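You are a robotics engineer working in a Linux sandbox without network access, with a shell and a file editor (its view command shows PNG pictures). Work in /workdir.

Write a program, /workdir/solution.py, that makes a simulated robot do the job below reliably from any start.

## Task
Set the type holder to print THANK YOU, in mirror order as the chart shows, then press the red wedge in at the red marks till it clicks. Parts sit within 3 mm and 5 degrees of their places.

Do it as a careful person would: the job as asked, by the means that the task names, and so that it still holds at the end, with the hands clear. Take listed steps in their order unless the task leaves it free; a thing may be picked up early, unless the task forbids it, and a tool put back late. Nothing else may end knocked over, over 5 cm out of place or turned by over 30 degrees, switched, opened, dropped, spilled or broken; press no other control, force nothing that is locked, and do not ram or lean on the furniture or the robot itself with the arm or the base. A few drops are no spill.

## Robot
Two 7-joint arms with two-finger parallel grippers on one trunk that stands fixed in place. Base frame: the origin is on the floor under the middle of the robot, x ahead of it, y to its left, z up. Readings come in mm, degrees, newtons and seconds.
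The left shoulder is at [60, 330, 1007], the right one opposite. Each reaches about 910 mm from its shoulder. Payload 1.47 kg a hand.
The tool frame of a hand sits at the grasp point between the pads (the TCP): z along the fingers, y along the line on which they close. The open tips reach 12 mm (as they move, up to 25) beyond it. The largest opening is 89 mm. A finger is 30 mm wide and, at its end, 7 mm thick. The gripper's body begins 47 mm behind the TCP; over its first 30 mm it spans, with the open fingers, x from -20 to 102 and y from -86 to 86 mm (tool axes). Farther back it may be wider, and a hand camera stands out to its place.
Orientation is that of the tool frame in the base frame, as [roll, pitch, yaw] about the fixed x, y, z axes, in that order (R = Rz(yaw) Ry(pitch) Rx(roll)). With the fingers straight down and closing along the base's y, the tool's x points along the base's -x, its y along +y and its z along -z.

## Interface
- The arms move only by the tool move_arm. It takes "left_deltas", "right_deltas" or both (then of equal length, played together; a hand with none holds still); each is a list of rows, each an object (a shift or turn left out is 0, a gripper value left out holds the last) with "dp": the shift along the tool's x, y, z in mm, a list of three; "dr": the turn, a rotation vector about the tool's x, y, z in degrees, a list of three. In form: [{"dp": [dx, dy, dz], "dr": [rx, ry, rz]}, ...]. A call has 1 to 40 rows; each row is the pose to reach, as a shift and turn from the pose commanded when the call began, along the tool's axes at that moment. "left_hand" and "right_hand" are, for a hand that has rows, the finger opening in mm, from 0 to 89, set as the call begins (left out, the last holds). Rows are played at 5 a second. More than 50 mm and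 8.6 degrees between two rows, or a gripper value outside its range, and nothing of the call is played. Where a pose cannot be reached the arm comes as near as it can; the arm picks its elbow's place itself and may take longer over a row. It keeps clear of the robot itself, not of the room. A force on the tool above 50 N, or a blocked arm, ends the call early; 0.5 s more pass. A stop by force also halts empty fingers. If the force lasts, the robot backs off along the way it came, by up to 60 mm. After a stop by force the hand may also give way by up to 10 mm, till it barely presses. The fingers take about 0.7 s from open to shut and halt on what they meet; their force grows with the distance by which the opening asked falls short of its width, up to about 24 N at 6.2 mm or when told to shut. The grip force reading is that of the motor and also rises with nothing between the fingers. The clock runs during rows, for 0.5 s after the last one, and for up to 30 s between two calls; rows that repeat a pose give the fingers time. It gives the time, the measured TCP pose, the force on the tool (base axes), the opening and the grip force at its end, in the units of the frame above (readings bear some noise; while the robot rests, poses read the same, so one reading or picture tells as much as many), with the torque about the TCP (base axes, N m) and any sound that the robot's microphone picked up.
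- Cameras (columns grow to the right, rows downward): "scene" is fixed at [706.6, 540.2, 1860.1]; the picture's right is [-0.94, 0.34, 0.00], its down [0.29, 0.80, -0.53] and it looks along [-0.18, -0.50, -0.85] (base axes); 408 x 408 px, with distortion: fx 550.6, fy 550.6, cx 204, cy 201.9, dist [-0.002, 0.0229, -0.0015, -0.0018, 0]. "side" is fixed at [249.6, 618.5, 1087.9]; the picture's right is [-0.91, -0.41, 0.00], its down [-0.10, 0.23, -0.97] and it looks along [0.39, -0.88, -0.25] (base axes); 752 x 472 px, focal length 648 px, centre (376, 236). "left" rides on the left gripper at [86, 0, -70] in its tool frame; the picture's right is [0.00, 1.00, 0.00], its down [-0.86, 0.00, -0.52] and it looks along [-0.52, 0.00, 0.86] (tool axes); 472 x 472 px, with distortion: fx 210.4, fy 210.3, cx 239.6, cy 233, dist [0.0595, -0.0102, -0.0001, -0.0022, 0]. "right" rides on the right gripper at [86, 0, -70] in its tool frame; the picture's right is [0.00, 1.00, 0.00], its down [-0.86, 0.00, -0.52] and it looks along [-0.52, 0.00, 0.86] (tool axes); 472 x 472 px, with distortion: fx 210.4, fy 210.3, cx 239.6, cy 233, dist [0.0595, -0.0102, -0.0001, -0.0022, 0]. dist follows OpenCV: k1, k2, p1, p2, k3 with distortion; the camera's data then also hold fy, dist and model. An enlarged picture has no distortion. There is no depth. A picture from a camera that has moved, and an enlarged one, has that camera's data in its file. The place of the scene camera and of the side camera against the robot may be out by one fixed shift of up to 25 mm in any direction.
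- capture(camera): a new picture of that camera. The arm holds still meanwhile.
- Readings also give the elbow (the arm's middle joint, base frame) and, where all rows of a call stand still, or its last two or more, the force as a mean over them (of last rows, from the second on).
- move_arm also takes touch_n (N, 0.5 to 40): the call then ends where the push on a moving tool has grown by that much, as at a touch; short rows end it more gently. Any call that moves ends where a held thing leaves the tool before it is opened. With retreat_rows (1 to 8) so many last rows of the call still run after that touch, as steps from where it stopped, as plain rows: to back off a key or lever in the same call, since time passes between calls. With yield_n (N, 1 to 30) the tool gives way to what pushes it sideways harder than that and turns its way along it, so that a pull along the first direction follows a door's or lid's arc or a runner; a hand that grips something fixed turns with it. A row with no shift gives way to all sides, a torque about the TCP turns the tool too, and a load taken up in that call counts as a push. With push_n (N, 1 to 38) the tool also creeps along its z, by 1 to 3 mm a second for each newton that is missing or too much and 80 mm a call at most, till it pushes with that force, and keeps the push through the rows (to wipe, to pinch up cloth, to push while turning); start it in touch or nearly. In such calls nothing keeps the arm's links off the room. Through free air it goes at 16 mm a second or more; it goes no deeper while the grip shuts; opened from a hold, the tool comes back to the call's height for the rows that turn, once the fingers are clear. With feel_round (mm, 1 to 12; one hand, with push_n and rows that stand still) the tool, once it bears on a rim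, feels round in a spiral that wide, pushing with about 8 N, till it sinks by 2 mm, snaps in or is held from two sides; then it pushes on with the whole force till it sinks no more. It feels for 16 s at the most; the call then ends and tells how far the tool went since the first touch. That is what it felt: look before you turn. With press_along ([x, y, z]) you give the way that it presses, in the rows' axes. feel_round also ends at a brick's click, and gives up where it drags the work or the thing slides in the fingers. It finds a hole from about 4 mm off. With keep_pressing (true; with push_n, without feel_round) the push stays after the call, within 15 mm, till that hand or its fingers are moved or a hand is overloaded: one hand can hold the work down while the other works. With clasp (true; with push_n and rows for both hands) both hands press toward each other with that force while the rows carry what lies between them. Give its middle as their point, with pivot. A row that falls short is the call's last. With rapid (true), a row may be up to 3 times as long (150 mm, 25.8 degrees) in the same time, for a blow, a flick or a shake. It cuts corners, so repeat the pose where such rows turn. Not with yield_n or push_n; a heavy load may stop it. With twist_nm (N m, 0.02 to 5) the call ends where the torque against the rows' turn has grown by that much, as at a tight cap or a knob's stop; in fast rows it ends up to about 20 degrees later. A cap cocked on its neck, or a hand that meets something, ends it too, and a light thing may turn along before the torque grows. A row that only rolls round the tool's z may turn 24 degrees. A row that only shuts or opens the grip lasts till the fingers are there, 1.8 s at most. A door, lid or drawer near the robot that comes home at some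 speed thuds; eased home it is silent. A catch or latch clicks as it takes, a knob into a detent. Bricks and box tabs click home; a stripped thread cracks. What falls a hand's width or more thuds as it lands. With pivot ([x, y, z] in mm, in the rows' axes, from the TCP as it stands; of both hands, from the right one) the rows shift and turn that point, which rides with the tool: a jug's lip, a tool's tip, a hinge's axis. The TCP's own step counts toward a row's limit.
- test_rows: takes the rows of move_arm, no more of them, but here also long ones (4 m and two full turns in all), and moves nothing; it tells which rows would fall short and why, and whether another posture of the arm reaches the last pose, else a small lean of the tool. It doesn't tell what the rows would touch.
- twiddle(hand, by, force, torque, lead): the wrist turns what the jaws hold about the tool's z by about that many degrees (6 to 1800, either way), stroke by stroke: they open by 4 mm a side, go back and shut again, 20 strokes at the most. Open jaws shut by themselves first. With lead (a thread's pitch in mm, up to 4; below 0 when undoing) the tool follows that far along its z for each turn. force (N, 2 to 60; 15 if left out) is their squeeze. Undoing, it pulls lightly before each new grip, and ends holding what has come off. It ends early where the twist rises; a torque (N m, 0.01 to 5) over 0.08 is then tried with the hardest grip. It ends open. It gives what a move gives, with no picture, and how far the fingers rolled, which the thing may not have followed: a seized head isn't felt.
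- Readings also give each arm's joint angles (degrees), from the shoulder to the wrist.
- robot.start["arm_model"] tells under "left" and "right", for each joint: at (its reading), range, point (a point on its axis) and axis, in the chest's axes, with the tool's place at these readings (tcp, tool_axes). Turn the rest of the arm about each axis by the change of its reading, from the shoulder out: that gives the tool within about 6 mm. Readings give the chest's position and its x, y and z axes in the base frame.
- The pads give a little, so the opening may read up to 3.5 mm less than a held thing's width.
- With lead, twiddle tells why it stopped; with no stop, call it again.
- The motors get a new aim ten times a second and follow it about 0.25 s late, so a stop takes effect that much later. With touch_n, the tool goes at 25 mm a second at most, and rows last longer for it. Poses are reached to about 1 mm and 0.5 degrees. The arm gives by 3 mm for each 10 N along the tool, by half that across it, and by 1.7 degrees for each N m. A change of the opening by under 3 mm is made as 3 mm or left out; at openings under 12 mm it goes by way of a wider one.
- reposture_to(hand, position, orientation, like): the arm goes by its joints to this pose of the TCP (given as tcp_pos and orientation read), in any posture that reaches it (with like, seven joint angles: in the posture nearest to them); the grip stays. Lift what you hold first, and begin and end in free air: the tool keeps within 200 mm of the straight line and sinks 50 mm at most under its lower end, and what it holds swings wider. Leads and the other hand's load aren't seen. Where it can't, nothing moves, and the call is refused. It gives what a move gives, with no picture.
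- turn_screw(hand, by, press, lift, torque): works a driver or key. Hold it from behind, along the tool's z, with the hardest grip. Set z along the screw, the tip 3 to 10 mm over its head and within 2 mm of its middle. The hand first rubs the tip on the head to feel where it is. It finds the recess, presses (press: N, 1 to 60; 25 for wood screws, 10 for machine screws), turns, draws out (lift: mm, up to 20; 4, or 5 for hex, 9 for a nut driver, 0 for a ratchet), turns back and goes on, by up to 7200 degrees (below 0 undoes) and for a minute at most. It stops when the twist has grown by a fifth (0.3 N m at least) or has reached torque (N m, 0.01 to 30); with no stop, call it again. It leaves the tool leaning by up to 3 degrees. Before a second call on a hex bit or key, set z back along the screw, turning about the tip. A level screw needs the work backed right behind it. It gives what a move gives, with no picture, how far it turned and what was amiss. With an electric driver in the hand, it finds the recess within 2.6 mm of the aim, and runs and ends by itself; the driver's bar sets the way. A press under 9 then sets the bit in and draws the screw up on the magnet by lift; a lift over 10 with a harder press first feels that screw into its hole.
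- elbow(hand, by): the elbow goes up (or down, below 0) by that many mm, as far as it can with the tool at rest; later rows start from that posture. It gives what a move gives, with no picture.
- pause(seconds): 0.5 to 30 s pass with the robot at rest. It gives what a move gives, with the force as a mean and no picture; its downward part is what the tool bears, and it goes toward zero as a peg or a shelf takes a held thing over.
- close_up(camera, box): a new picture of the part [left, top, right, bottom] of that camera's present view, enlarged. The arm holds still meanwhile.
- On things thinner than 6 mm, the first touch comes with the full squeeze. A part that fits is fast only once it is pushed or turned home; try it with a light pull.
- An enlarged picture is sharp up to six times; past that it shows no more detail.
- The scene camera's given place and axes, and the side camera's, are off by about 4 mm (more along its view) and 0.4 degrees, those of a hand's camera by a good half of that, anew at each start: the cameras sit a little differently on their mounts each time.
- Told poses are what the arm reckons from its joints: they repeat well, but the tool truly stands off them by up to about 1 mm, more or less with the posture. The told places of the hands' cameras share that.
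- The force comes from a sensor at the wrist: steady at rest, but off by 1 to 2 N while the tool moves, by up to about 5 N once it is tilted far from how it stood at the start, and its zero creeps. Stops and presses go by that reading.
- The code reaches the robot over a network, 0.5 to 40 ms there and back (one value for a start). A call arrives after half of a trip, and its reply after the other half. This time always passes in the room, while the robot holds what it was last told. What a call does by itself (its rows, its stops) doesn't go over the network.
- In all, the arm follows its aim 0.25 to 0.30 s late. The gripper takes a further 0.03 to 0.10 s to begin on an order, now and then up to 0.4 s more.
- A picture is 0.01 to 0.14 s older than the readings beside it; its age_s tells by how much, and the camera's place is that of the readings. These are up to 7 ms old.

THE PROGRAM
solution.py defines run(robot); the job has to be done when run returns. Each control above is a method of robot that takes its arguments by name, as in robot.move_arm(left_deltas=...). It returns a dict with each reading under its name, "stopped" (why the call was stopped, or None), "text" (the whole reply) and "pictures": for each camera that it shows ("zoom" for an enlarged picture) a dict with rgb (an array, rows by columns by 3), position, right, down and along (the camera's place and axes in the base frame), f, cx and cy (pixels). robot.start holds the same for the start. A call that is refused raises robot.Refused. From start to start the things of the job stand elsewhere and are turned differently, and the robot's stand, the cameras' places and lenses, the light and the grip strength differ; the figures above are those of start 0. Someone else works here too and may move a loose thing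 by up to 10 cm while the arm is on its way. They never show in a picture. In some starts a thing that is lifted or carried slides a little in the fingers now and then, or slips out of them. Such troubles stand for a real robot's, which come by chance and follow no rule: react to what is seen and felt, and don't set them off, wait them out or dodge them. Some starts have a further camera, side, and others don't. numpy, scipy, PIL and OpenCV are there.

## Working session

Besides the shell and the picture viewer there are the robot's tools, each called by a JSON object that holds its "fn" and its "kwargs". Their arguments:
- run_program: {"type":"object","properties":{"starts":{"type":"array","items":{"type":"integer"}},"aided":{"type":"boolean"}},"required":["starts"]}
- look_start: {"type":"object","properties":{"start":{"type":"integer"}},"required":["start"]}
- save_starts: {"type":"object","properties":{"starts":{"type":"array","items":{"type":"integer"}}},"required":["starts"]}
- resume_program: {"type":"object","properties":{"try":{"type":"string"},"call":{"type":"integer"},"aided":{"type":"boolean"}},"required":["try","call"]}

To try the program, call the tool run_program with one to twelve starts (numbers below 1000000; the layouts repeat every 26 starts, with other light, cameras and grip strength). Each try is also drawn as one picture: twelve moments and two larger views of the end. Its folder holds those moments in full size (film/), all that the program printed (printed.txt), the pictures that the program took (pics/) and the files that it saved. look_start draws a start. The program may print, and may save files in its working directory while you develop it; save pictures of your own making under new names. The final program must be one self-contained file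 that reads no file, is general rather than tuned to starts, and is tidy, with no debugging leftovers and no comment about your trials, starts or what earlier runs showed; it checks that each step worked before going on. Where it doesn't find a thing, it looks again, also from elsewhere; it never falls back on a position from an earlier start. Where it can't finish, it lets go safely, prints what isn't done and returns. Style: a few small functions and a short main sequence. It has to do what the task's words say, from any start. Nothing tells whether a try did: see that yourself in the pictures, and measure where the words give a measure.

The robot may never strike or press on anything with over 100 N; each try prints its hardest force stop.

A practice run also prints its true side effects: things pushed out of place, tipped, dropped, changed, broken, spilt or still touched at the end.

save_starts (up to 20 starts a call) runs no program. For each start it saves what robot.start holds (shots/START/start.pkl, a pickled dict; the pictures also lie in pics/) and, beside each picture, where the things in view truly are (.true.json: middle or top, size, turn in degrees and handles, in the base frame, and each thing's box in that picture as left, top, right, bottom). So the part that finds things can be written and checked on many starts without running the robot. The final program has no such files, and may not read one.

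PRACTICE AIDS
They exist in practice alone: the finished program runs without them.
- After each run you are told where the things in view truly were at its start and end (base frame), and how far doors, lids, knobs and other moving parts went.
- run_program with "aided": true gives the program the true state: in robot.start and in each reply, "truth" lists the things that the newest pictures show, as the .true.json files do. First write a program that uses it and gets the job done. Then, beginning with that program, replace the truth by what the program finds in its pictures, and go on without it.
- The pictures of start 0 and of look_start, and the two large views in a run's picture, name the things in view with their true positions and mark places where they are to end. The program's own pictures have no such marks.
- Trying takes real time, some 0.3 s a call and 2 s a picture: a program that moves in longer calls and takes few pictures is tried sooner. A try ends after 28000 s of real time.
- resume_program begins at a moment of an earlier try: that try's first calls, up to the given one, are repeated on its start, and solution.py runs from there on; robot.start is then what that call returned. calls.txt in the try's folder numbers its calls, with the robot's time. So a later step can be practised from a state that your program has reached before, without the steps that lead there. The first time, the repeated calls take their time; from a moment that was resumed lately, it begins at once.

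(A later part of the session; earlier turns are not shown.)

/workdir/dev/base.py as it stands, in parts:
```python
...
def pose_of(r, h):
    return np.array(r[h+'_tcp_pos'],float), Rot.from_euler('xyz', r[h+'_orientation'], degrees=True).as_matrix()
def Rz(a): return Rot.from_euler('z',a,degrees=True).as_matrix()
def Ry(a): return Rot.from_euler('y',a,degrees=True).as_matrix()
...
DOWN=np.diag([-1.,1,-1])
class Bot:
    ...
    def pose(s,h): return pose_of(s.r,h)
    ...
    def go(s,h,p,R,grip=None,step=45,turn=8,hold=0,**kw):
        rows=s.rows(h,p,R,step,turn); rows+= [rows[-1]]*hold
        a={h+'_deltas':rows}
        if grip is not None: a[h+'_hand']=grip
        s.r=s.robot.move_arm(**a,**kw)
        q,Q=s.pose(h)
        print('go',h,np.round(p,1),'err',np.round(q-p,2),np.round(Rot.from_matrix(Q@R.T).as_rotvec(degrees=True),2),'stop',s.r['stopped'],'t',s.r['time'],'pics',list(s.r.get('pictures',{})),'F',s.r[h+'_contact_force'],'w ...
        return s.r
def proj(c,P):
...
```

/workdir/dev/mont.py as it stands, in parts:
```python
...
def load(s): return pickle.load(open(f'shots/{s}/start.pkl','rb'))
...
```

```bash
cd /workdir; ls -R runs/003_start0 | head -80; cat runs/003_start0/calls.txt; cut -c1-300 runs/003_start0/printed.txt | head -40; cat > dev/m.py <<'E'
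import sys,cv2,numpy as np
# m.py out cols size files...
out,cols,size=sys.argv[1],int(sys.argv[2]),int(sys.argv[3])
ims=[]
for f in sys.argv[4:]:
    im=cv2.imread(f); k=size/max(im.shape[:2]); im=cv2.resize(im,None,fx=k,fy=k,interpolation=cv2.INTER_CUBIC if k>1 else cv2.INTER_AREA)
    c=np.zeros((size,size,3),np.uint8); c[:min(size,im.shape[0]),:min(size,im.shape[1])]=im[:size,:size]
    cv2.putText(c,f.split('/')[-1][:-4],(3,14),0,0.5,(0,255,0),1); ims.append(c)
while len(ims)%cols: ims.append(ims[0]*0)
cv2.imwrite(out,np.vstack([np.hstack(ims[i:i+cols]) for i in range(0,len(ims),cols)]))
E
python3 dev/m.py v/a.png 3 600 $(ls runs/003_start0/pics/*.png | grep -v 000_)
```

```text
runs/003_start0:
calls.txt
film
film.png
pics
printed.txt
solution.py

runs/003_start0/film:
00_0s.png
01_0s.png
02_0s.png
03_7s.png
04_7s.png
05_7s.png
06_7s.png
07_7s.png
08_7s.png
09_11s.png
10_11s.png
11_11s.png

runs/003_start0/pics:
000_left.json
000_left.png
000_right.json
000_right.png
000_scene.json
000_scene.png
000_side.json
000_side.png
003_right.json
003_right.png
004_zoom.json
004_zoom.png
005_right.json
005_right.png
006_zoom.json
006_zoom.png
009_right.json
009_right.png
010_zoom.json
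010_zoom.png
012_right.json
012_right.png
013_zoom.json
013_zoom.png
015_right.json
015_right.png
1 2.4 s move_arm
2 4.9 s move_arm
3 4.9 s capture
4 4.9 s close_up
5 4.9 s capture
6 4.9 s close_up
7 7.0 s move_arm
8 7.0 s capture
9 7.0 s close_up
10 9.1 s move_arm
11 9.1 s capture
12 9.1 s close_up
13 11.4 s move_arm
14 11.4 s capture
['flower block', 'letter u block', 'letter o block', 'letter y block', 'heart block', 'letter k block', 'letter n block', 'letter a block', 'letter h block', 'letter t block', 'flower block', 'red wedge', 'cream washer', 'type holder', 'letter e block', 'letter s block']
go left [ 400  300 1050] err [ 0.1 -0.3  0.2] [ 0. -0. -0.] stop None t 2.4 pics [] F [0.2, -0.5, -0.2] w 88.8 [21.1, -27.7, -12.7, 128.8, -6.0, 78.4, -169.0]
go right [ 631 -190  900] err [-0.1 -0.4  1.2] [-0. -0.  0.] stop None t 4.9 pics [] F [-0.1, 0.0, 0.0] w 88.8 [31.6, 27.5, -21.8, 93.2, 11.2, 61.5, -173.4]
time: 4.9
left_tcp_pos: [400.6, 299.1, 1049.9]
left_orientation: [180.0, 0.0, 180.0]
left_contact_force: [0.2, -0.4, -0.1]
left_moment: [0.07, 0.03, 0.0]
left_grip_width: 88.8
left_grip_force: 0.1
left_joint angles: [21.1, -27.6, -12.7, 128.7, -5.9, 78.3, -168.9]
left_elbow: [-20.2, 373.1, 1290.0]
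right_tcp_pos: [630.9, -190.4, 901.2]
right_orientation: [-180.0, 0.0, -180.0]
right_contact_force: [-0.1, 0.0, 0.0]
right_moment: [0.01, -0.01, 0.0]
right_grip_width: 88.8
right_grip_force: 0.0
right_joint angles: [31.6, 27.5, -21.8, 93.2, 11.2, 61.5, -173.4]
right_elbow: [221.9, -253.0, 1244.1]
right joints allow a turn about the tool's z of: [360.0, 0.0]
chest position: [0.0, 0.2, 1007.2]
chest axes: [[1.0, 0.0, 0.0], [0.0, 1.0, 0.0], [0.0, 0.0, 1.0]]
{'position': array([ 545.7, -190.5,  971.5]), 'right': array([-2.e-04,  1.e+00,  9.e-04]), 'down': array([ 8.559e-01, -3.000e-04,  5.172e-01]), 'along': array([ 0.5172,  0.0009, -0.8559]), 'f': 1244.4, 'cx': 262.7, 'cy': 429.7, 'age_s': 0.095, 'rgb': (472, 472, 3)}
5.91 times; it has an f, cx and cy of its own
{'position': array([ 545.7, -190.5,  971.5]), 'right': array([-2.e-04,  1.e+00,  9.e-04]), 'down': array([ 8.559e-01, -3.000e-04,  5.173e-01]), 'along': array([ 0.5173,  0.0009, -0.8559]), 'f': 1013.4, 'cx': -539.2, 'cy': 395.8, 'age_s': 0.082, 'rgb': (472, 472, 3)}
4.82 times; it has an f, cx and cy of its own
go right [ 660 -330  880] err [ 0.2  1.4 -1.4] [-0. -0.  0.] stop None t 7.0 pics [] F [0.1, -0.1, -0.1] w 88.8 [-10.2, 30.3, 12.8, 91.2, -7.5, 59.4, -175.3]
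{'position': array([ 574.9, -328.3,  949.2]), 'right': array([-5.e-04,  1.e+00,  3.e-04]), 'down': array([8.56e-01, 3.00e-04, 5.17e-01]), 'along': array([ 5.17e-01,  5.00e-04, -8.56e-01]), 'f': 1657.1, 'cx': 264.0, 'cy': 39.8, 'age_s': 0.081, 'rgb': (472, 472, 3)}
7.88 times; it has an f, cx and cy of its own
go right [ 540 -238  850] err [ 0.4 -1.1  0.3] [-0. -0.  0.] stop None t 9.1 pics [] F [0.0, -0.1, -0.1] w 88.8 [-6.2, 13.0, 17.5, 122.0, -5.4, 45.7, -165.4]
{'position': array([ 454.8, -239. ,  920.8]), 'right': array([1.e-04, 1.e+00, 6.e-04]), 'down': array([ 8.560e-01, -4.000e-04,  5.169e-01]), 'along': array([ 5.169e-01,  5.000e-04, -8.560e-01]), 'f': 1244.4, 'cx': 233.2, 'cy': 435.6, 'age_s': 0.081, 'rgb': (472, 472, 3)}
5.91 times; it has an f, cx and cy of its own
go right [ 560 -105  900] err [-0.2  0.3  0.1] [0.09 0.   0.07] stop None t 11.4 pics [] F [0.0, -0.2, 0.1] w 88.8 [5.7, 36.0, 21.7, 78.8, -4.0, 85.4, -153.5]
Traceback (most recent call last):
  File "solution.py", line 53, in run
```

View /workdir/v/a.png

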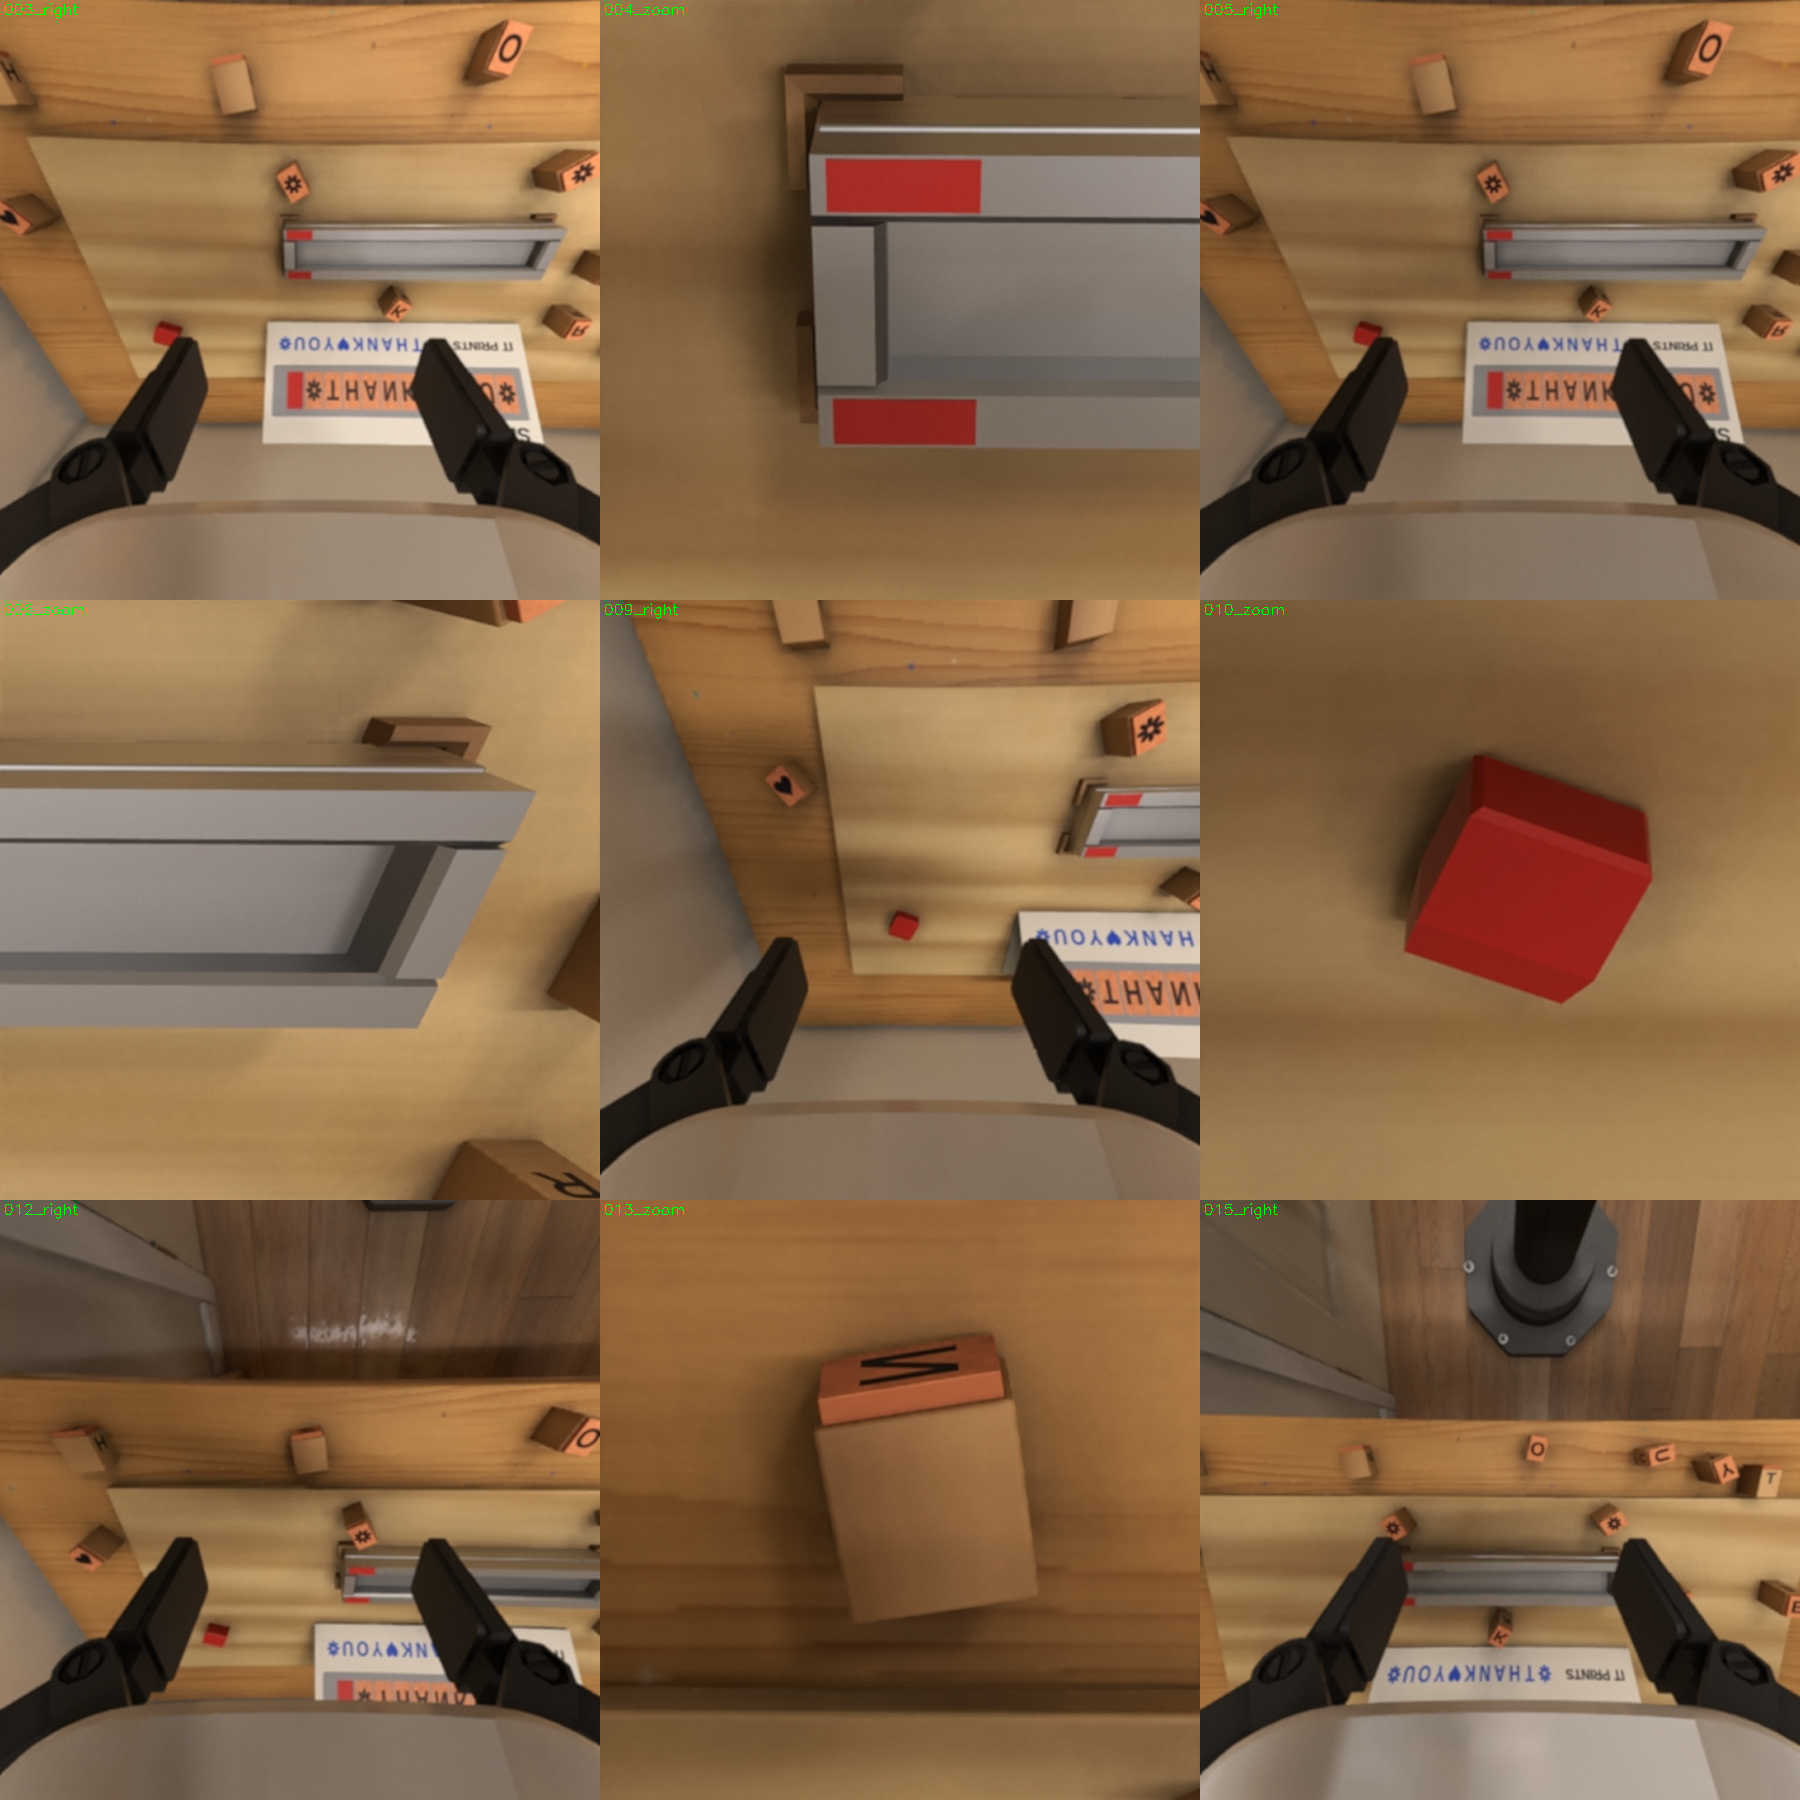

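```bash
cd /workdir; cat >> dev/base.py <<'E'
CAM=np.array([86.,0,-70])
def cam_of(r,h):
    p,R=pose_of(r,h)
    return dict(position=p+R@CAM,right=R@np.array([0,1.,0]),down=R@np.array([-0.856,0,-0.517]),along=R@np.array([-0.517,0,0.856]),f=210.4,cx=239.6,cy=233.)
def zoom(b,h,P,half,cam=None):
    c=cam or cam_of(b.r,h)
    u=proj(c,P); W=472 if cam is None else cam['rgb'].shape[1]; H=472 if cam is None else cam['rgb'].shape[0]
    u=np.clip(u,half,[W-half,H-half])
    return b.robot.close_up(camera=h,box=[int(u[0]-half),int(u[1]-half),int(u[0]+half),int(u[1]+half)])['pictures']['zoom']
def aim(P,R,d,dirn=(-0.3,0,0.954)):
    "tcp such that P lies at distance d from camera along dirn (tool axes)"
    return np.array(P,float)-R@(CAM+d*np.array(dirn))
E
cat > dev/e2.py <<'E'
def run(robot):
    b=Bot(robot)
    b.go('left',[400,300,1050],DOWN)
    W=[727,-332,755]
    for yaw in (-24,-114,-204):
        R=Rz(yaw)@DOWN
        b.go('right',aim(W,R,165,(-0.5,0,0.866))+[0,0,10],R)
        zoom(b,'right',W,36)
    # holder
    for yaw,P in ((-90,[631,-195,770]),(-90,[631,-15,770]),(-270,[631,-195,770])):
        R=Rz(yaw)@DOWN
        if yaw==-270: b.go('right',[600,-200,900],Rz(-180)@DOWN)
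        b.go('right',aim(P,R,150,(-0.4,0,0.916)),R)
        zoom(b,'right',P,55)
    b.go('right',[500,-200,950],Rz(-135)@DOWN)
    b.go('right',[450,-100,950],Rz(-90)@DOWN)
    side=robot.start['pictures']['side']
    for w in (89,40,22,0):
        b.go('right',[450,-100,950],Rz(-20)@DOWN,grip=w,hold=4)
        robot.capture(camera='right')
        zoom(b,'side',[450,-100,970],65,side)
    b.go('right',[450,-100,950],Rz(-110)@DOWN,grip=22,hold=4)
    zoom(b,'side',[450,-100,970],65,side)
    zoom(b,'side',[450,-100,1040],160,side)
    b.go('right',[450,-100,950],Rz(-20)@DOWN,grip=22,hold=4)
    zoom(b,'side',[450,-100,1040],160,side)
E
cat dev/base.py dev/e2.py > solution.py
```

```text
(no output)
```

{"fn": "run_program", "kwargs": {"starts": [0], "aided": true}}

```text
start 0: the program ran to its end; ended at 44 s after 33 calls; force stops 0; side effects: none; picture: runs/004_start0/film.png
truly, at the start (base frame, mm): flower block middle [578.0, -201.0, 762.0], turned -60.0 degrees; letter u block middle [516.0, 24.0, 753.0], turned 15.0 degrees; letter o block middle [511.0, -80.0, 753.0], turned -102.0 degrees; letter y block middle [528.0, 77.0, 753.0], turned -62.0 degrees; heart block middle [608.0, -407.0, 753.0], turned 126.0 degrees; letter k block middle [682.0, -110.0, 762.0], turned -119.0 degrees; letter n block middle [525.0, -238.0, 748.0], turned -54.0 degrees; letter a block middle [740.0, 126.0, 762.0], turned -72.0 degrees; letter h block middle [526.0, -386.0, 748.0], turned 4.0 degrees; letter t block middle [539.0, 118.0, 751.0], turned 89.0 degrees; flower block middle [573.0, -14.0, 762.0], turned -145.0 degrees; red wedge middle [727.0, -332.0, 755.0], turned -24.0 degrees; cream washer middle [542.0, 260.0, 758.0], turned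 -90.0 degrees; type holder middle [631.0, -105.0, 761.0], turned -90.0 degrees; letter e block middle [646.0, 147.0, 762.0], turned -90.0 degrees; letter s block middle [646.0, 51.0, 762.0], turned -90.0 degrees
truly, at the end (base frame, mm): flower block middle [578.0, -201.0, 762.0], turned -60.0 degrees; letter u block middle [516.0, 24.0, 753.0], turned 15.0 degrees; letter o block middle [511.0, -80.0, 753.0], turned -102.0 degrees; letter y block middle [528.0, 77.0, 753.0], turned -62.0 degrees; heart block middle [608.0, -407.0, 753.0], turned 126.0 degrees; letter k block middle [682.0, -110.0, 762.0], turned -119.0 degrees; letter n block middle [525.0, -238.0, 748.0], turned -54.0 degrees; letter a block middle [740.0, 126.0, 762.0], turned -72.0 degrees; letter h block middle [526.0, -386.0, 748.0], turned 4.0 degrees; letter t block middle [539.0, 118.0, 751.0], turned 89.0 degrees; flower block middle [573.0, -14.0, 762.0], turned -145.0 degrees; red wedge middle [727.0, -332.0, 755.0], turned -24.0 degrees; type holder middle [631.0, -105.0, 761.0], turned -90.0 degrees; type board middle [676.0, -105.0, 747.0], turned -90.0 degrees; letter s block middle [646.0, 51.0, 762.0], turned -90.0 degrees; cream washer middle [542.0, 320.0, 758.0], turned -90.0 degrees
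] w 88.8 [15.0, 50.4, -24.9, 67.5, 20.6, 66.2, -166.3]
go right [ 725.6 -335.2  837.9] err [ 0.32 -1.2  -1.69] [ 0.09 -0.04 -0.2 ] stop None t 9.2 pics [] F [0.0, 0.0, -0.1] w 88.8 [23.4, 54.0, -40.2, 68.6, 34.1, 68.8, -82.6]
go right [ 723.8 -330.6  837.9] err [-0.6  -0.22 -0.49] [ 0.17  0.14 -0.1 ] stop None t 12.3 pics [] F [0.0, 0.4, -0.2] w 88.8 [30.1, 59.0, -53.3, 68.4, 46.0, 73.5, 3.0]
go right [ 631.  -221.   837.4] err [-0.8  0.7  0.6] [-0.  -0.1 -0. ] stop None t 15.8 pics [] F [0.1, 0.0, 0.1] w 88.8 [43.1, 35.5, -38.8, 98.5, 26.3, 55.3, -95.7]
go right [631.  -41.  837.4] err [ 0.3 -1.1 -1.4] [-0.5  0.2 -0. ] stop None t 17.2 pics [] F [0.3, -0.4, -0.4] w 88.8 [51.3, 46.8, -35.4, 78.9, 27.8, 63.5, -78.1]
go right [ 600 -200  900] err [0.2 1.1 0.4] [ 0.4 -0.2  0.1] stop None t 20.1 pics [] F [0.0, 0.0, 0.1] w 88.8 [63.4, 34.2, -60.8, 101.1, 33.3, 64.5, -8.3]
go right [ 631.  -169.   837.4] err [ 0.2 -0.9 -0.3] [-0.1  0.2 -0. ] stop None t 23.1 pics [] F [-0.3, -0.3, -0.2] w 88.8 [62.9, 54.0, -65.5, 92.1, 51.9, 69.2, 76.1]
go right [ 500 -200  950] err [-0.5  0.5 -0.9] [ 0.07 -0.21  0.1 ] stop None t 27.0 pics [] F [0.5, -0.3, 1.1] w 88.8 [95.2, -5.7, -77.0, 121.4, -6.4, 59.8, -23.5]
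go right [ 450 -100  950] err [ 0.8 -1.1  0.4] [ 0.1  0.2 -0.2] stop None t 28.7 pics [] F [-0.1, 0.0, -0.3] w 88.8 [107.9, -8.7, -75.0, 121.9, -9.5, 60.7, -52.0]
go right [ 450 -100  950] err [-1.   2.9  1.8] [-0.29 -0.21  0.3 ] stop None t 31.9 pics [] F [0.3, -0.2, 0.0] w 88.8 [119.9, -23.0, -81.5, 120.9, -25.5, 65.0, -109.8]
go right [ 450 -100  950] err [-0.8  2.1  1.7] [-0.36 -0.4   0.4 ] stop stopped in row 2 (right hand): the arm was blocked (forearm on something outside); the commanded pose is now the measured one t 33.6 pics [] F [0.0, 0.0, -0.1] w 40.4 [118.5, -19.9, -81.0, 121.2, -22.6, 63.8, -112.0]
go right [ 450 -100  950] err [ 0.1  0.  -0.2] [-0.19  0.07 -0.1 ] stop None t 35.1 pics [] F [0.2, 0.0, -0.2] w 22.4 [118.7, -20.0, -81.7, 121.2, -22.3, 63.8, -112.0]
go right [ 450 -100  950] err [ 0.1 -0.1 -0.2] [ 0.28 -0.1  -0.1 ] stop None t 36.7 pics [] F [0.0, -0.1, 0.0] w 0.0 [117.9, -20.4, -81.0, 121.6, -22.5, 63.4, -111.9]
go right [ 450 -100  950] err [-0.6  0.1  0.4] [-0.22 -0.03  0.3 ] stop None t 40.4 pics [] F [0.0, 0.0, 0.0] w 22.0 [102.2, -6.5, -69.7, 122.1, -7.3, 60.4, -34.0]
go right [ 450 -100  950] err [ 0.7  0.  -0.1] [ 0.09 -0.03 -0.1 ] stop None t 44.2 pics [] F [-0.1, 0.1, -0.1] w 22.0 [117.7, -19.2, -81.1, 121.5, -21.3, 63.1, -112.9]
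```

```bash
cd /workdir; python3 dev/m.py v/a.png 3 600 $(ls runs/004_start0/pics/*.png | grep -v 000_ | head -6); python3 dev/m.py v/b.png 4 472 $(ls runs/004_start0/pics/*.png | grep -v 000_ | tail -n +7)
```

```text
(no output)
```

View /workdir/v/a.png

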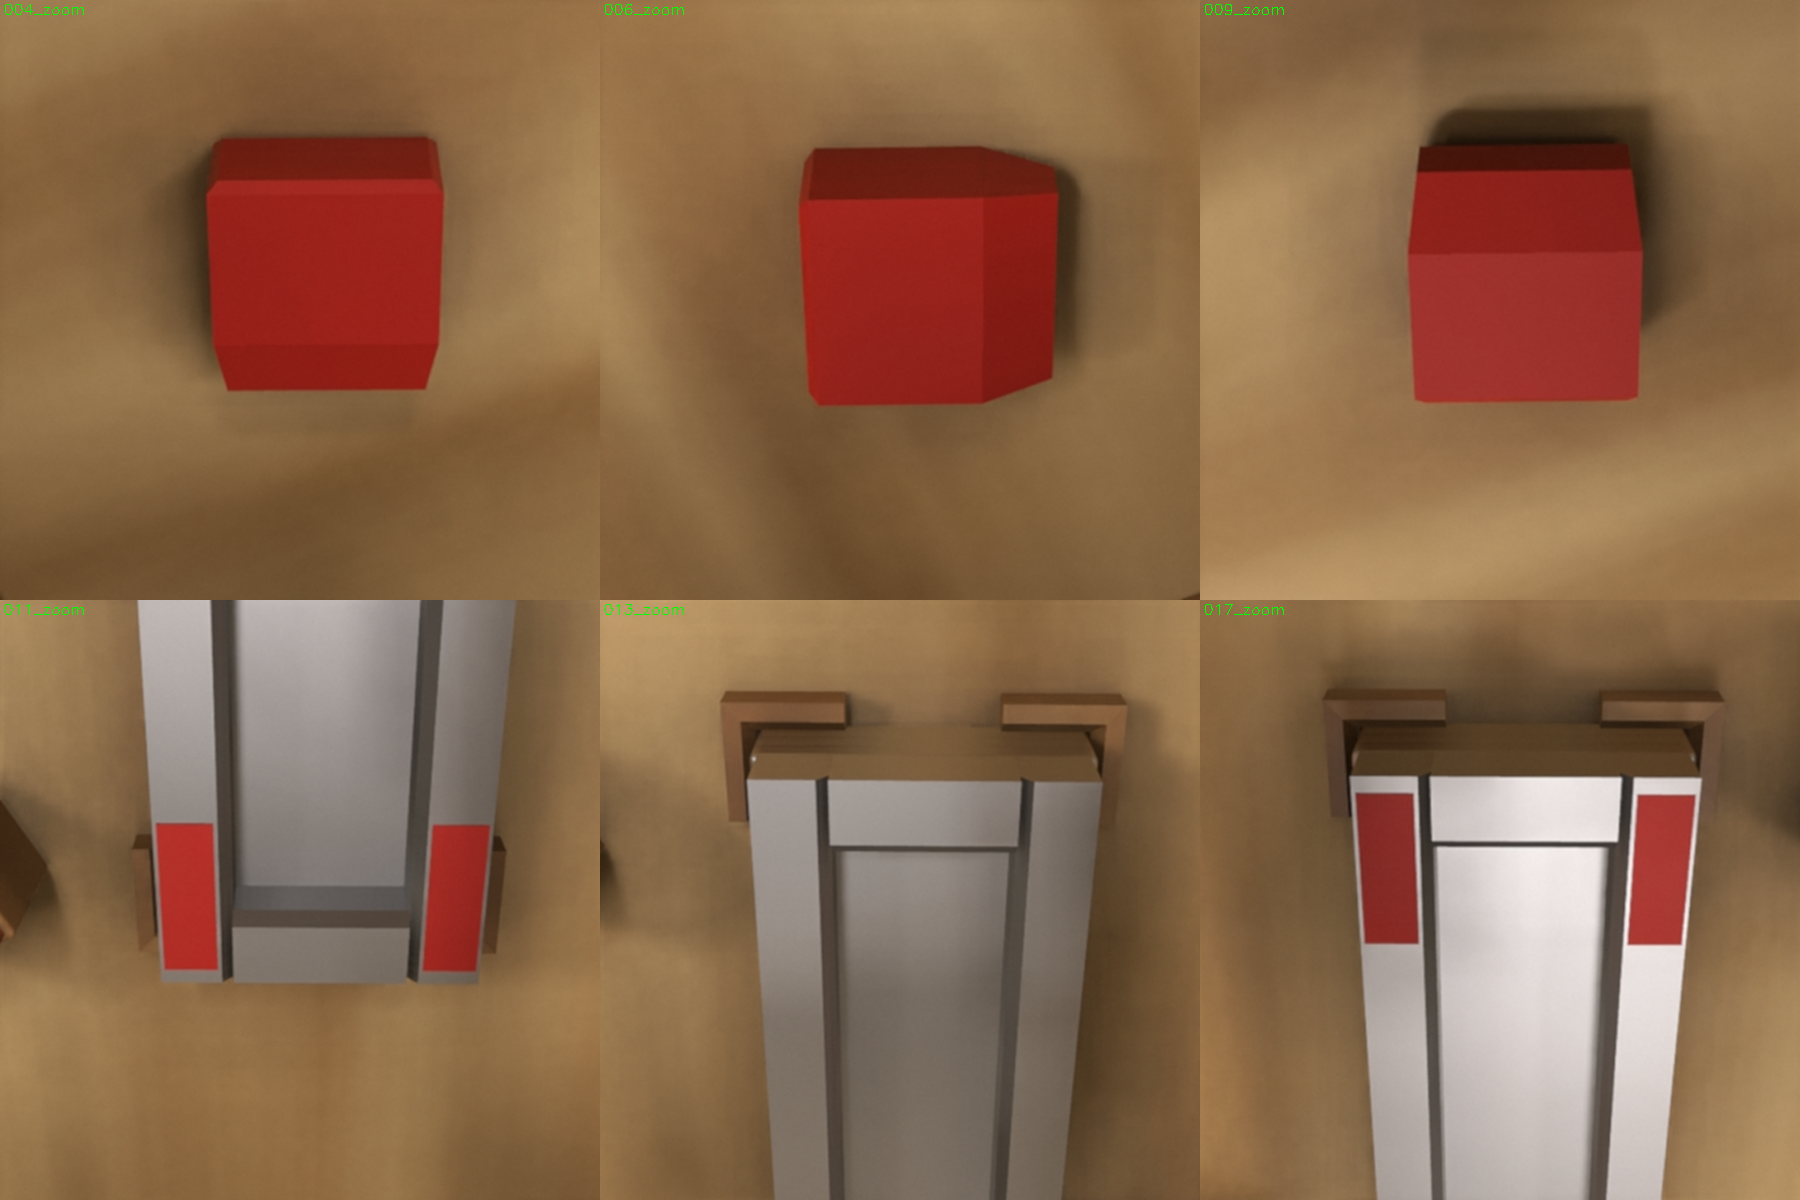

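View /workdir/v/b.png

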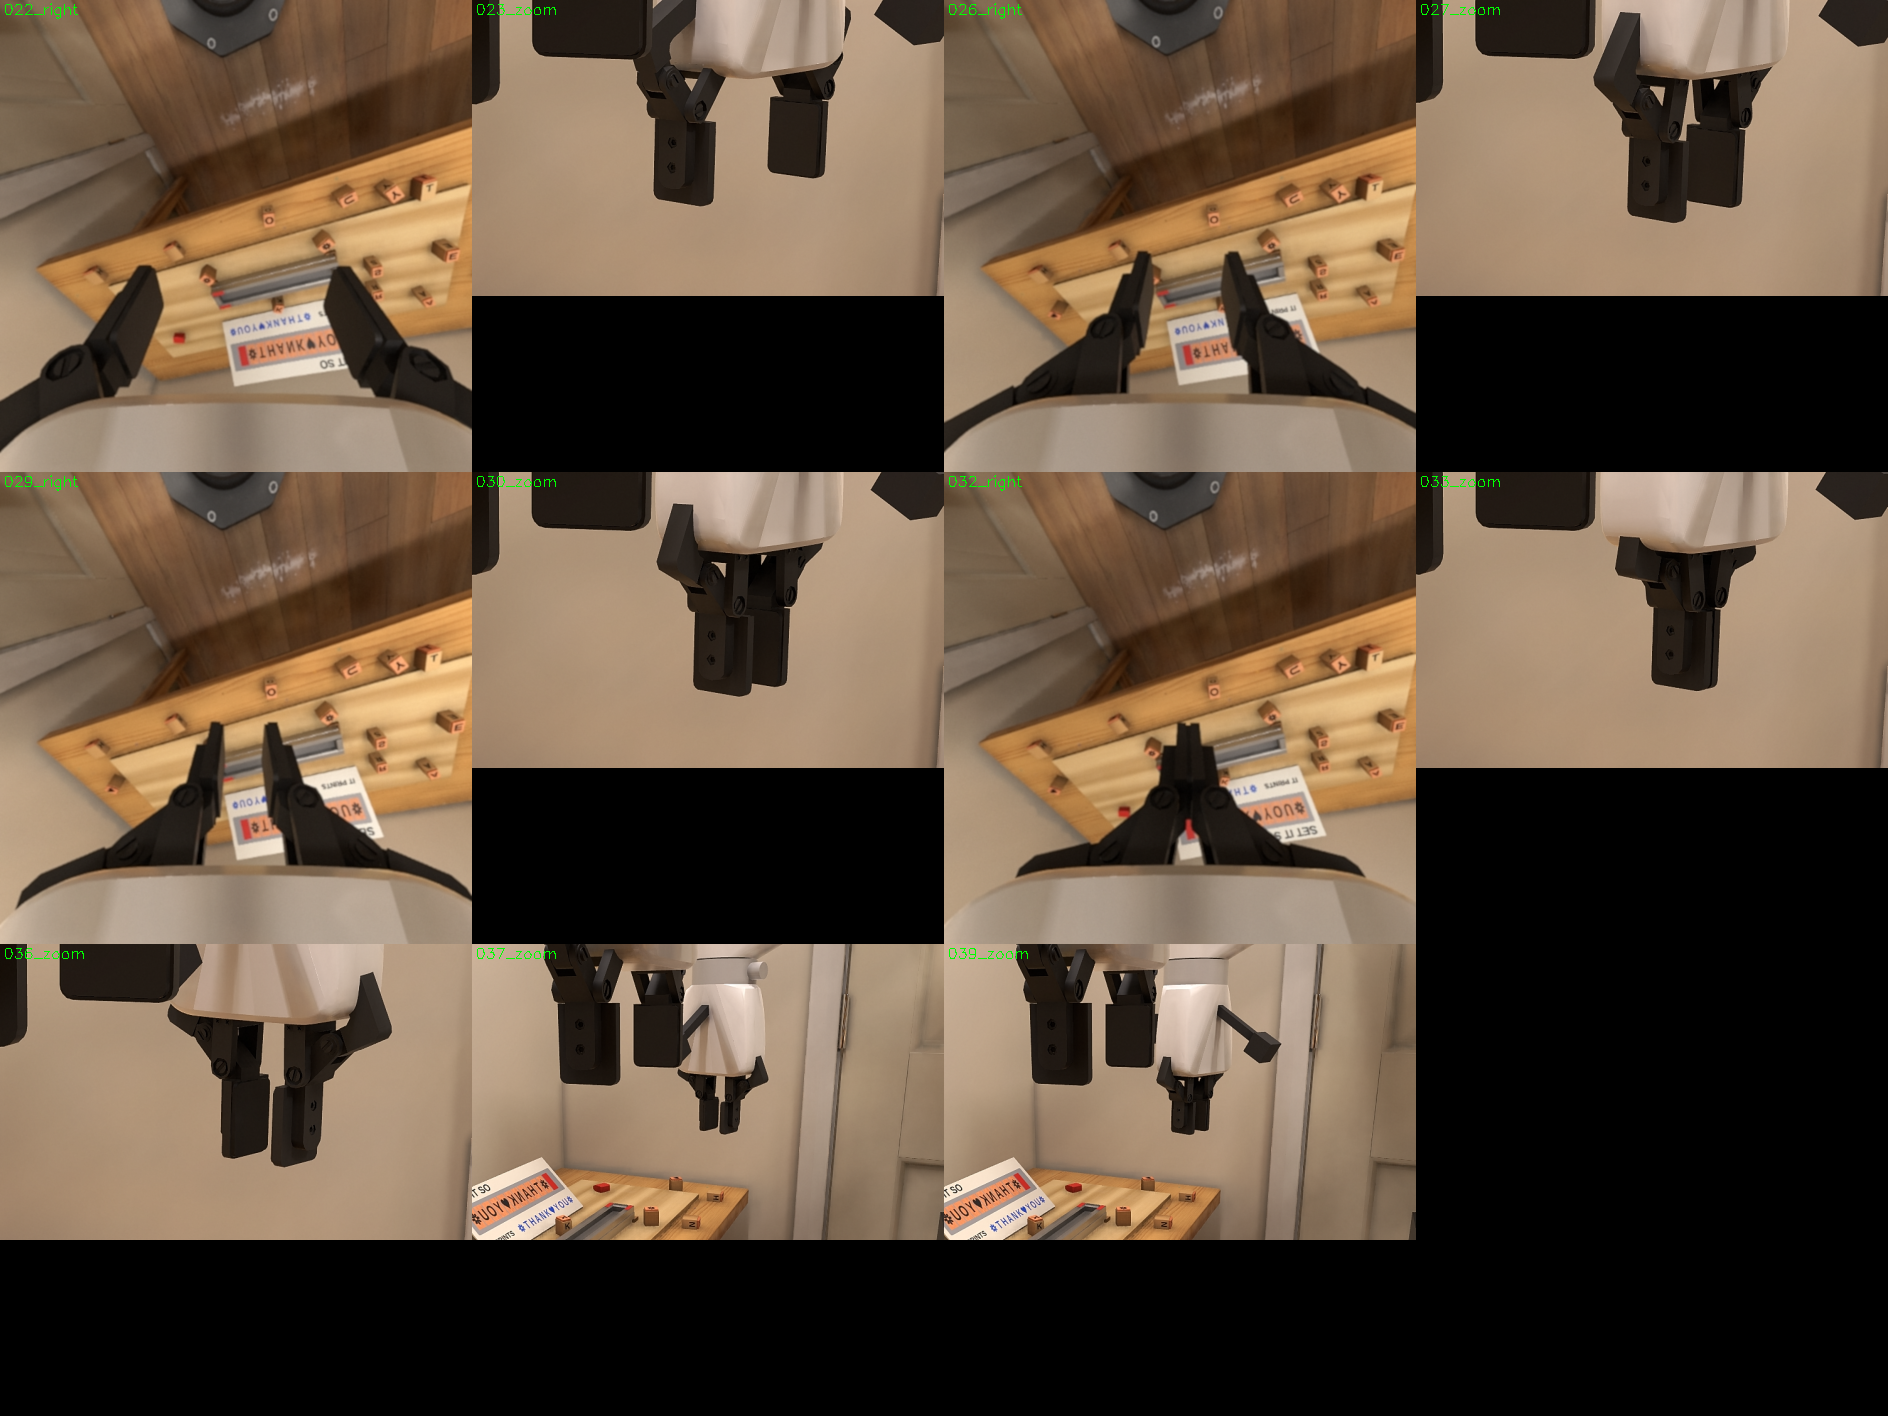

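View /workdir/runs/004_start0/film.png

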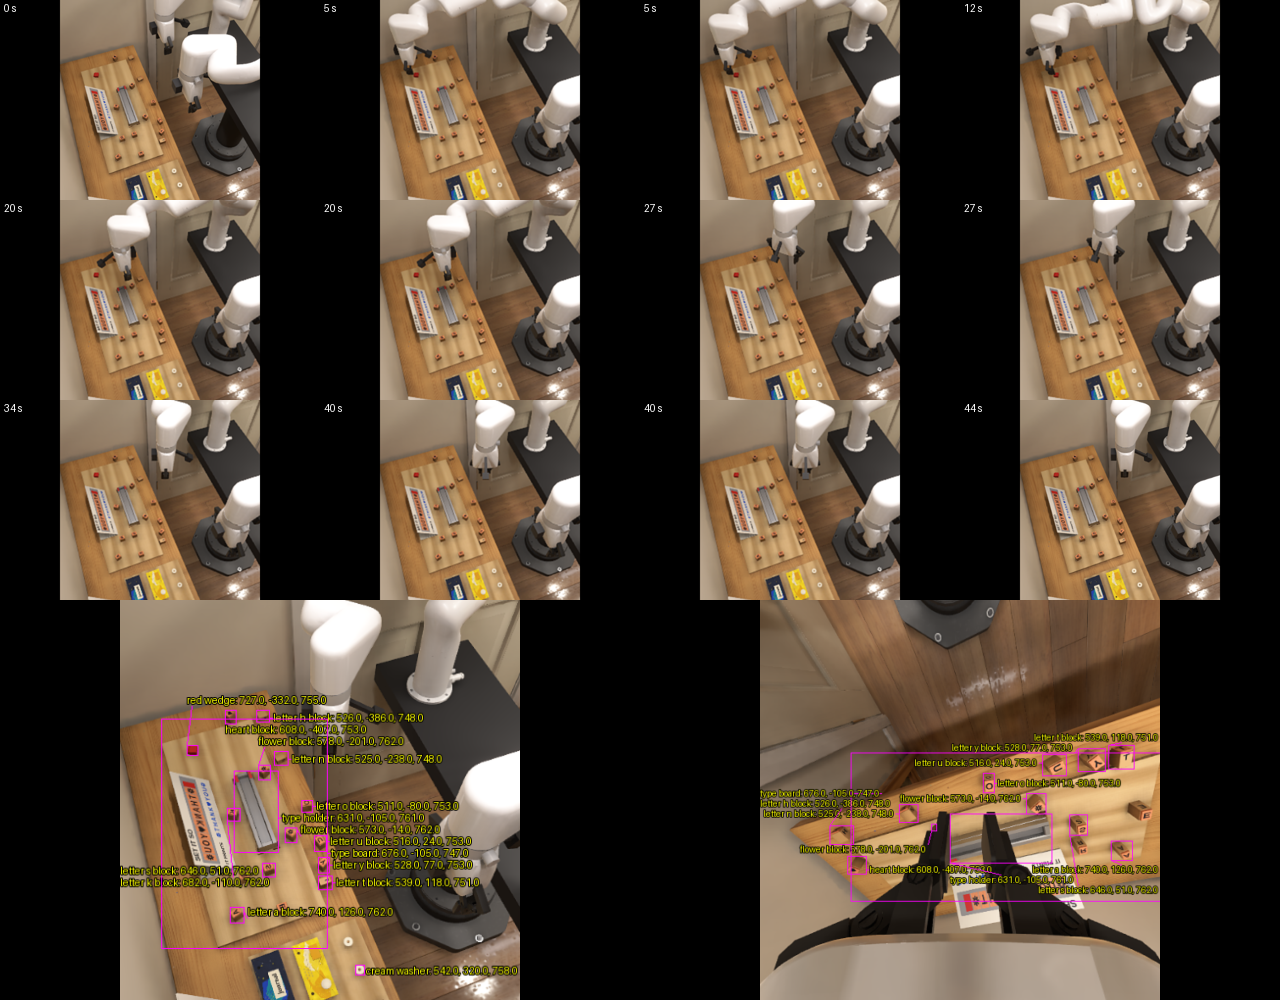

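```bash
cd /workdir; cat > dev/kin.py <<'E'
class Arm:
    def __init__(s,start,h):
        m=start['arm_model'][h]; C=np.array(start['chest axes']).T; c=np.array(start['chest position'])
        s.at=np.array(m['at']); s.range=np.array(m['range']); s.point=np.array(m['point'])@C.T+c; s.axis=np.array(m['axis'])@C.T
        s.tcp=C@m['tcp']+c; s.R0=C@np.array(m['tool_axes']).T
    def fk(s,q):
        R=np.eye(3); t=np.zeros(3); P=[];A=[];Rs=[]
        for p,a,d in zip(s.point,s.axis,np.radians(q-s.at)):
            P.append(R@p+t); A.append(R@a)
            Q=cv2.Rodrigues(a*d/np.linalg.norm(a))[0]; t=t+R@(p-Q@p); R=R@Q; Rs.append(R)
        return R@s.tcp+t,R@s.R0,np.array(P),np.array(A)
    def ik(s,p,R,q0,j3=0):
        q=np.array(q0,float); q[2]=j3; idx=[0,1,3,4,5,6]
        for i in range(60):
            t,Q,P,A=s.fk(q)
            e=np.r_[(p-t)/300,cv2.Rodrigues(R@Q.T)[0].ravel()]
            if np.linalg.norm(e)<1e-4: break
            J=np.vstack([np.cross(A,t-P).T/300,A.T])[:,idx]
            d=np.linalg.solve(J.T@J+1e-3*np.eye(6),J.T@e); d*=min(1,0.4/np.abs(d).max())
            q[idx]+=np.degrees(d)
        q[6]=(q[6]+180)%360-180
        return q,np.linalg.norm(e)*300
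E
cat > /tmp/t.py <<'E'
exec(open('dev/base.py').read()); exec(open('dev/kin.py').read())
np.set_printoptions(precision=1,suppress=True,linewidth=150)
st=pickle.load(open('shots/0/start.pkl','rb'))
a=Arm(st,'right')
for q in ([31.6,27.5,-21.8,93.2,11.2,61.5,-173.4],[30.1,59.0,-53.3,68.4,46.0,73.5,3.0],[62.9,54,-65.5,92.1,51.9,69.2,76.1],[95.2,-5.7,-77.0,121.4,-6.4,59.8,-23.5],[119.9,-23.0,-81.5,120.9,-25.5,65.0,-109.8],[118.5,-19.9,-81.0,121.2,-22.6,63.8,-112.0]):
    t,R,P,A=a.fk(np.array(q)); print(t,'elbow',P[3],A[3],'wrist',P[5])
t,R,P,A=a.fk(np.zeros(7)); print(t,R,P,A)
t,R,P,A=Arm(st,'left').fk(np.zeros(7)); print(t,R,P,A)
import json
def ray(c,u,v):
    K=np.array([[c['f'],0,c['cx']],[0,c.get('fy',c['f']),c['cy']],[0,0,1]]); d=c.get('dist')
    x=cv2.undistortPoints(np.array([[[u,v]]],float),K,None if d is None else np.array(d,float)).ravel()
    return np.array(c['right'])*x[0]+np.array(c['down'])*x[1]+np.array(c['along'])
def hit(c,u,v,z):
    r=ray(c,u,v); p=np.array(c['position']); return p+r*(z-p[2])/r[2]
c=json.load(open('runs/004_start0/pics/022_right.json'))
print('corner front right',hit(c,38,267,740), 'front edge',hit(c,470,120,740))
c=json.load(open('runs/003_start0/pics/003_right.json'))
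k=472/600
print('back right',hit(c,90*k,423*k,740),hit(c,0,300*k,740),hit(c,250*k,423*k,740))
E
python3 /tmp/t.py
cat > dev/e3.py <<'E'
def run(robot):
    b=Bot(robot); np.set_printoptions(precision=1,suppress=True,linewidth=150)
    arms={h:Arm(robot.start,h) for h in ('left','right')}
    def rp(h,p,R,j3=0):
        p=np.array(p,float)
        az=np.degrees(np.arctan2(p[1]-arms[h].point[0][1],p[0]-60))*arms[h].axis[0][2]
        q,e=arms[h].ik(p,R,[az,10,0,100,0,60,0],j3)
        t0=b.r['time']
        try:
            b.r=robot.reposture_to(hand=h,position=list(map(float,p)),orientation=list(map(float,Rot.from_matrix(R).as_euler('xyz',degrees=True))),like=list(map(float,q)))
        except robot.Refused as ex:
            print('refused',ex); return
        P,Q=b.pose(h)
        print('rp',h,p,'err',P-p,Rot.from_matrix(Q@R.T).as_rotvec(degrees=True),'dt',round(b.r['time']-t0,1),b.r['stopped'],'\n   like',q,e,'\n   got ',np.array(b.r[h+'_joint angles']))
    side=robot.start['pictures']['side']
    rp('left',[350,480,1200],Rz(-30)@DOWN)
    print(b.r['text'])
    P=np.array([480,-50,900.])
    v=P-side['position']; az=np.degrees(np.arctan2(v[1],v[0]))
    poses=[]
    for yaw,w in ((az+90-180,22),(az,22),(az,45),(az,89),(az-180,22)):
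        rp('right',P,Rz(yaw)@DOWN)
        b.go('right',P,Rz(yaw)@DOWN,grip=w,hold=3)
        z=zoom(b,'side',P+[0,0,90],180,side); poses.append((b.pose('right'),z))
        z=robot.close_up(camera='right',box=[160,180,320,340] if w<80 else [100,150,380,430])['pictures']['zoom']; poses.append((b.pose('right'),z))
    rp('right',[500,-100,820],Rz(-180)@DOWN@Ry(60))
    robot.capture(camera='side'); robot.capture(camera='scene')
    rp('right',[500,-100,850],Rz(-90)@DOWN)
    b.go('right',[500,-100,850],Rz(-90)@DOWN,grip=0,hold=3)
    z=robot.close_up(camera='right',box=[200,220,280,300])['pictures']['zoom']; poses.append((b.pose('right'),z))
    # feel the finger length on the table
    for w in (0,22,36,50,89):
        b.go('right',[520,-150,785],Rz(0)@Rz(-90)@DOWN,grip=w,hold=3)
        b.go('right',[520,-150,745],Rz(-90)@DOWN,step=1,touch_n=2)
        r=robot.pause(seconds=1); b.r=r; print('   touch',w,r['right_tcp_pos'],r['right_contact_force'],r['right_grip_width'])
        b.go('right',[520,-150,785],Rz(-90)@DOWN)
    pickle.dump(poses,open('poses.pkl','wb'))
E
cat dev/base.py dev/kin.py dev/e3.py > solution.py
```

```text
[ 630.9 -190.3  901. ] elbow [ 222.2 -252.9 1244.6] [-0.2  1.  -0.2] wrist [ 555.5 -199.  1147.8]
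[ 723.7 -329.8  837.8] elbow [ 312.3 -232.1 1131.2] [ 0.1  0.7 -0.7] wrist [ 653.1 -303.4 1084.8]
[ 631.4 -169.2  837.3] elbow [ 216.3 -129.2 1161.8] [-0.1  0.7 -0.7] wrist [ 558.1 -150.7 1084.2]
[ 499.3 -199.6  949.1] elbow [ 112.5 -342.5 1299.9] [-0.3  0.9  0.1] wrist [ 427.6 -227.9 1195.6]
[449.6 -98.2 951.6] elbow [ 158.5 -397.  1279.9] [-0.6  0.7  0.4] wrist [ 400.7 -156.1 1198.4]
[449.3 -97.3 951.9] elbow [ 149.4 -386.  1285.5] [-0.6  0.7  0.3] wrist [ 397.2 -152.7 1198.7]
[ -41.1 -329.8 1889.5] [[-1.  0.  0.]
 [-0. -1.  0.]
 [ 0.  0.  1.]] [[  60.  -329.8 1007.2]
 [  60.  -329.8 1007.2]
 [  60.  -329.8 1300.2]
 [ 112.5 -329.8 1300.2]
 [  35.  -329.8 1642.7]
 [  35.  -329.8 1642.7]
 [ -41.1 -329.8 1739.7]] [[ 0.  0.  1.]
 [ 0.  1.  0.]
 [-0. -0.  1.]
 [ 0.  1. -0.]
 [ 0.  0.  1.]
 [ 0.  1. -0.]
 [ 0.  0.  1.]]
[ -41.1  330.2 1889.3] [[-1. -0. -0.]
 [ 0. -1.  0.]
 [-0.  0.  1.]] [[  60.   330.2 1007.2]
 [  60.   330.2 1007.2]
 [  60.   330.2 1300.2]
 [ 112.5  330.2 1300.2]
 [  35.   330.2 1642.6]
 [  35.   330.2 1642.6]
 [ -41.1  330.2 1739.5]] [[ 0.  0. -1.]
 [ 0.  1.  0.]
 [-0. -0. -1.]
 [ 0.  1. -0.]
 [ 0. -0. -1.]
 [ 0.  1. -0.]
 [ 0. -0. -1.]]
corner front right [ 480.3 -463.7  740. ] front edge [476.5 169.5 740. ]
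back right [ 883.2 -475.8  740. ] [ 689.8 -482.4  740. ] [ 891.2 -265.7  740. ]
```

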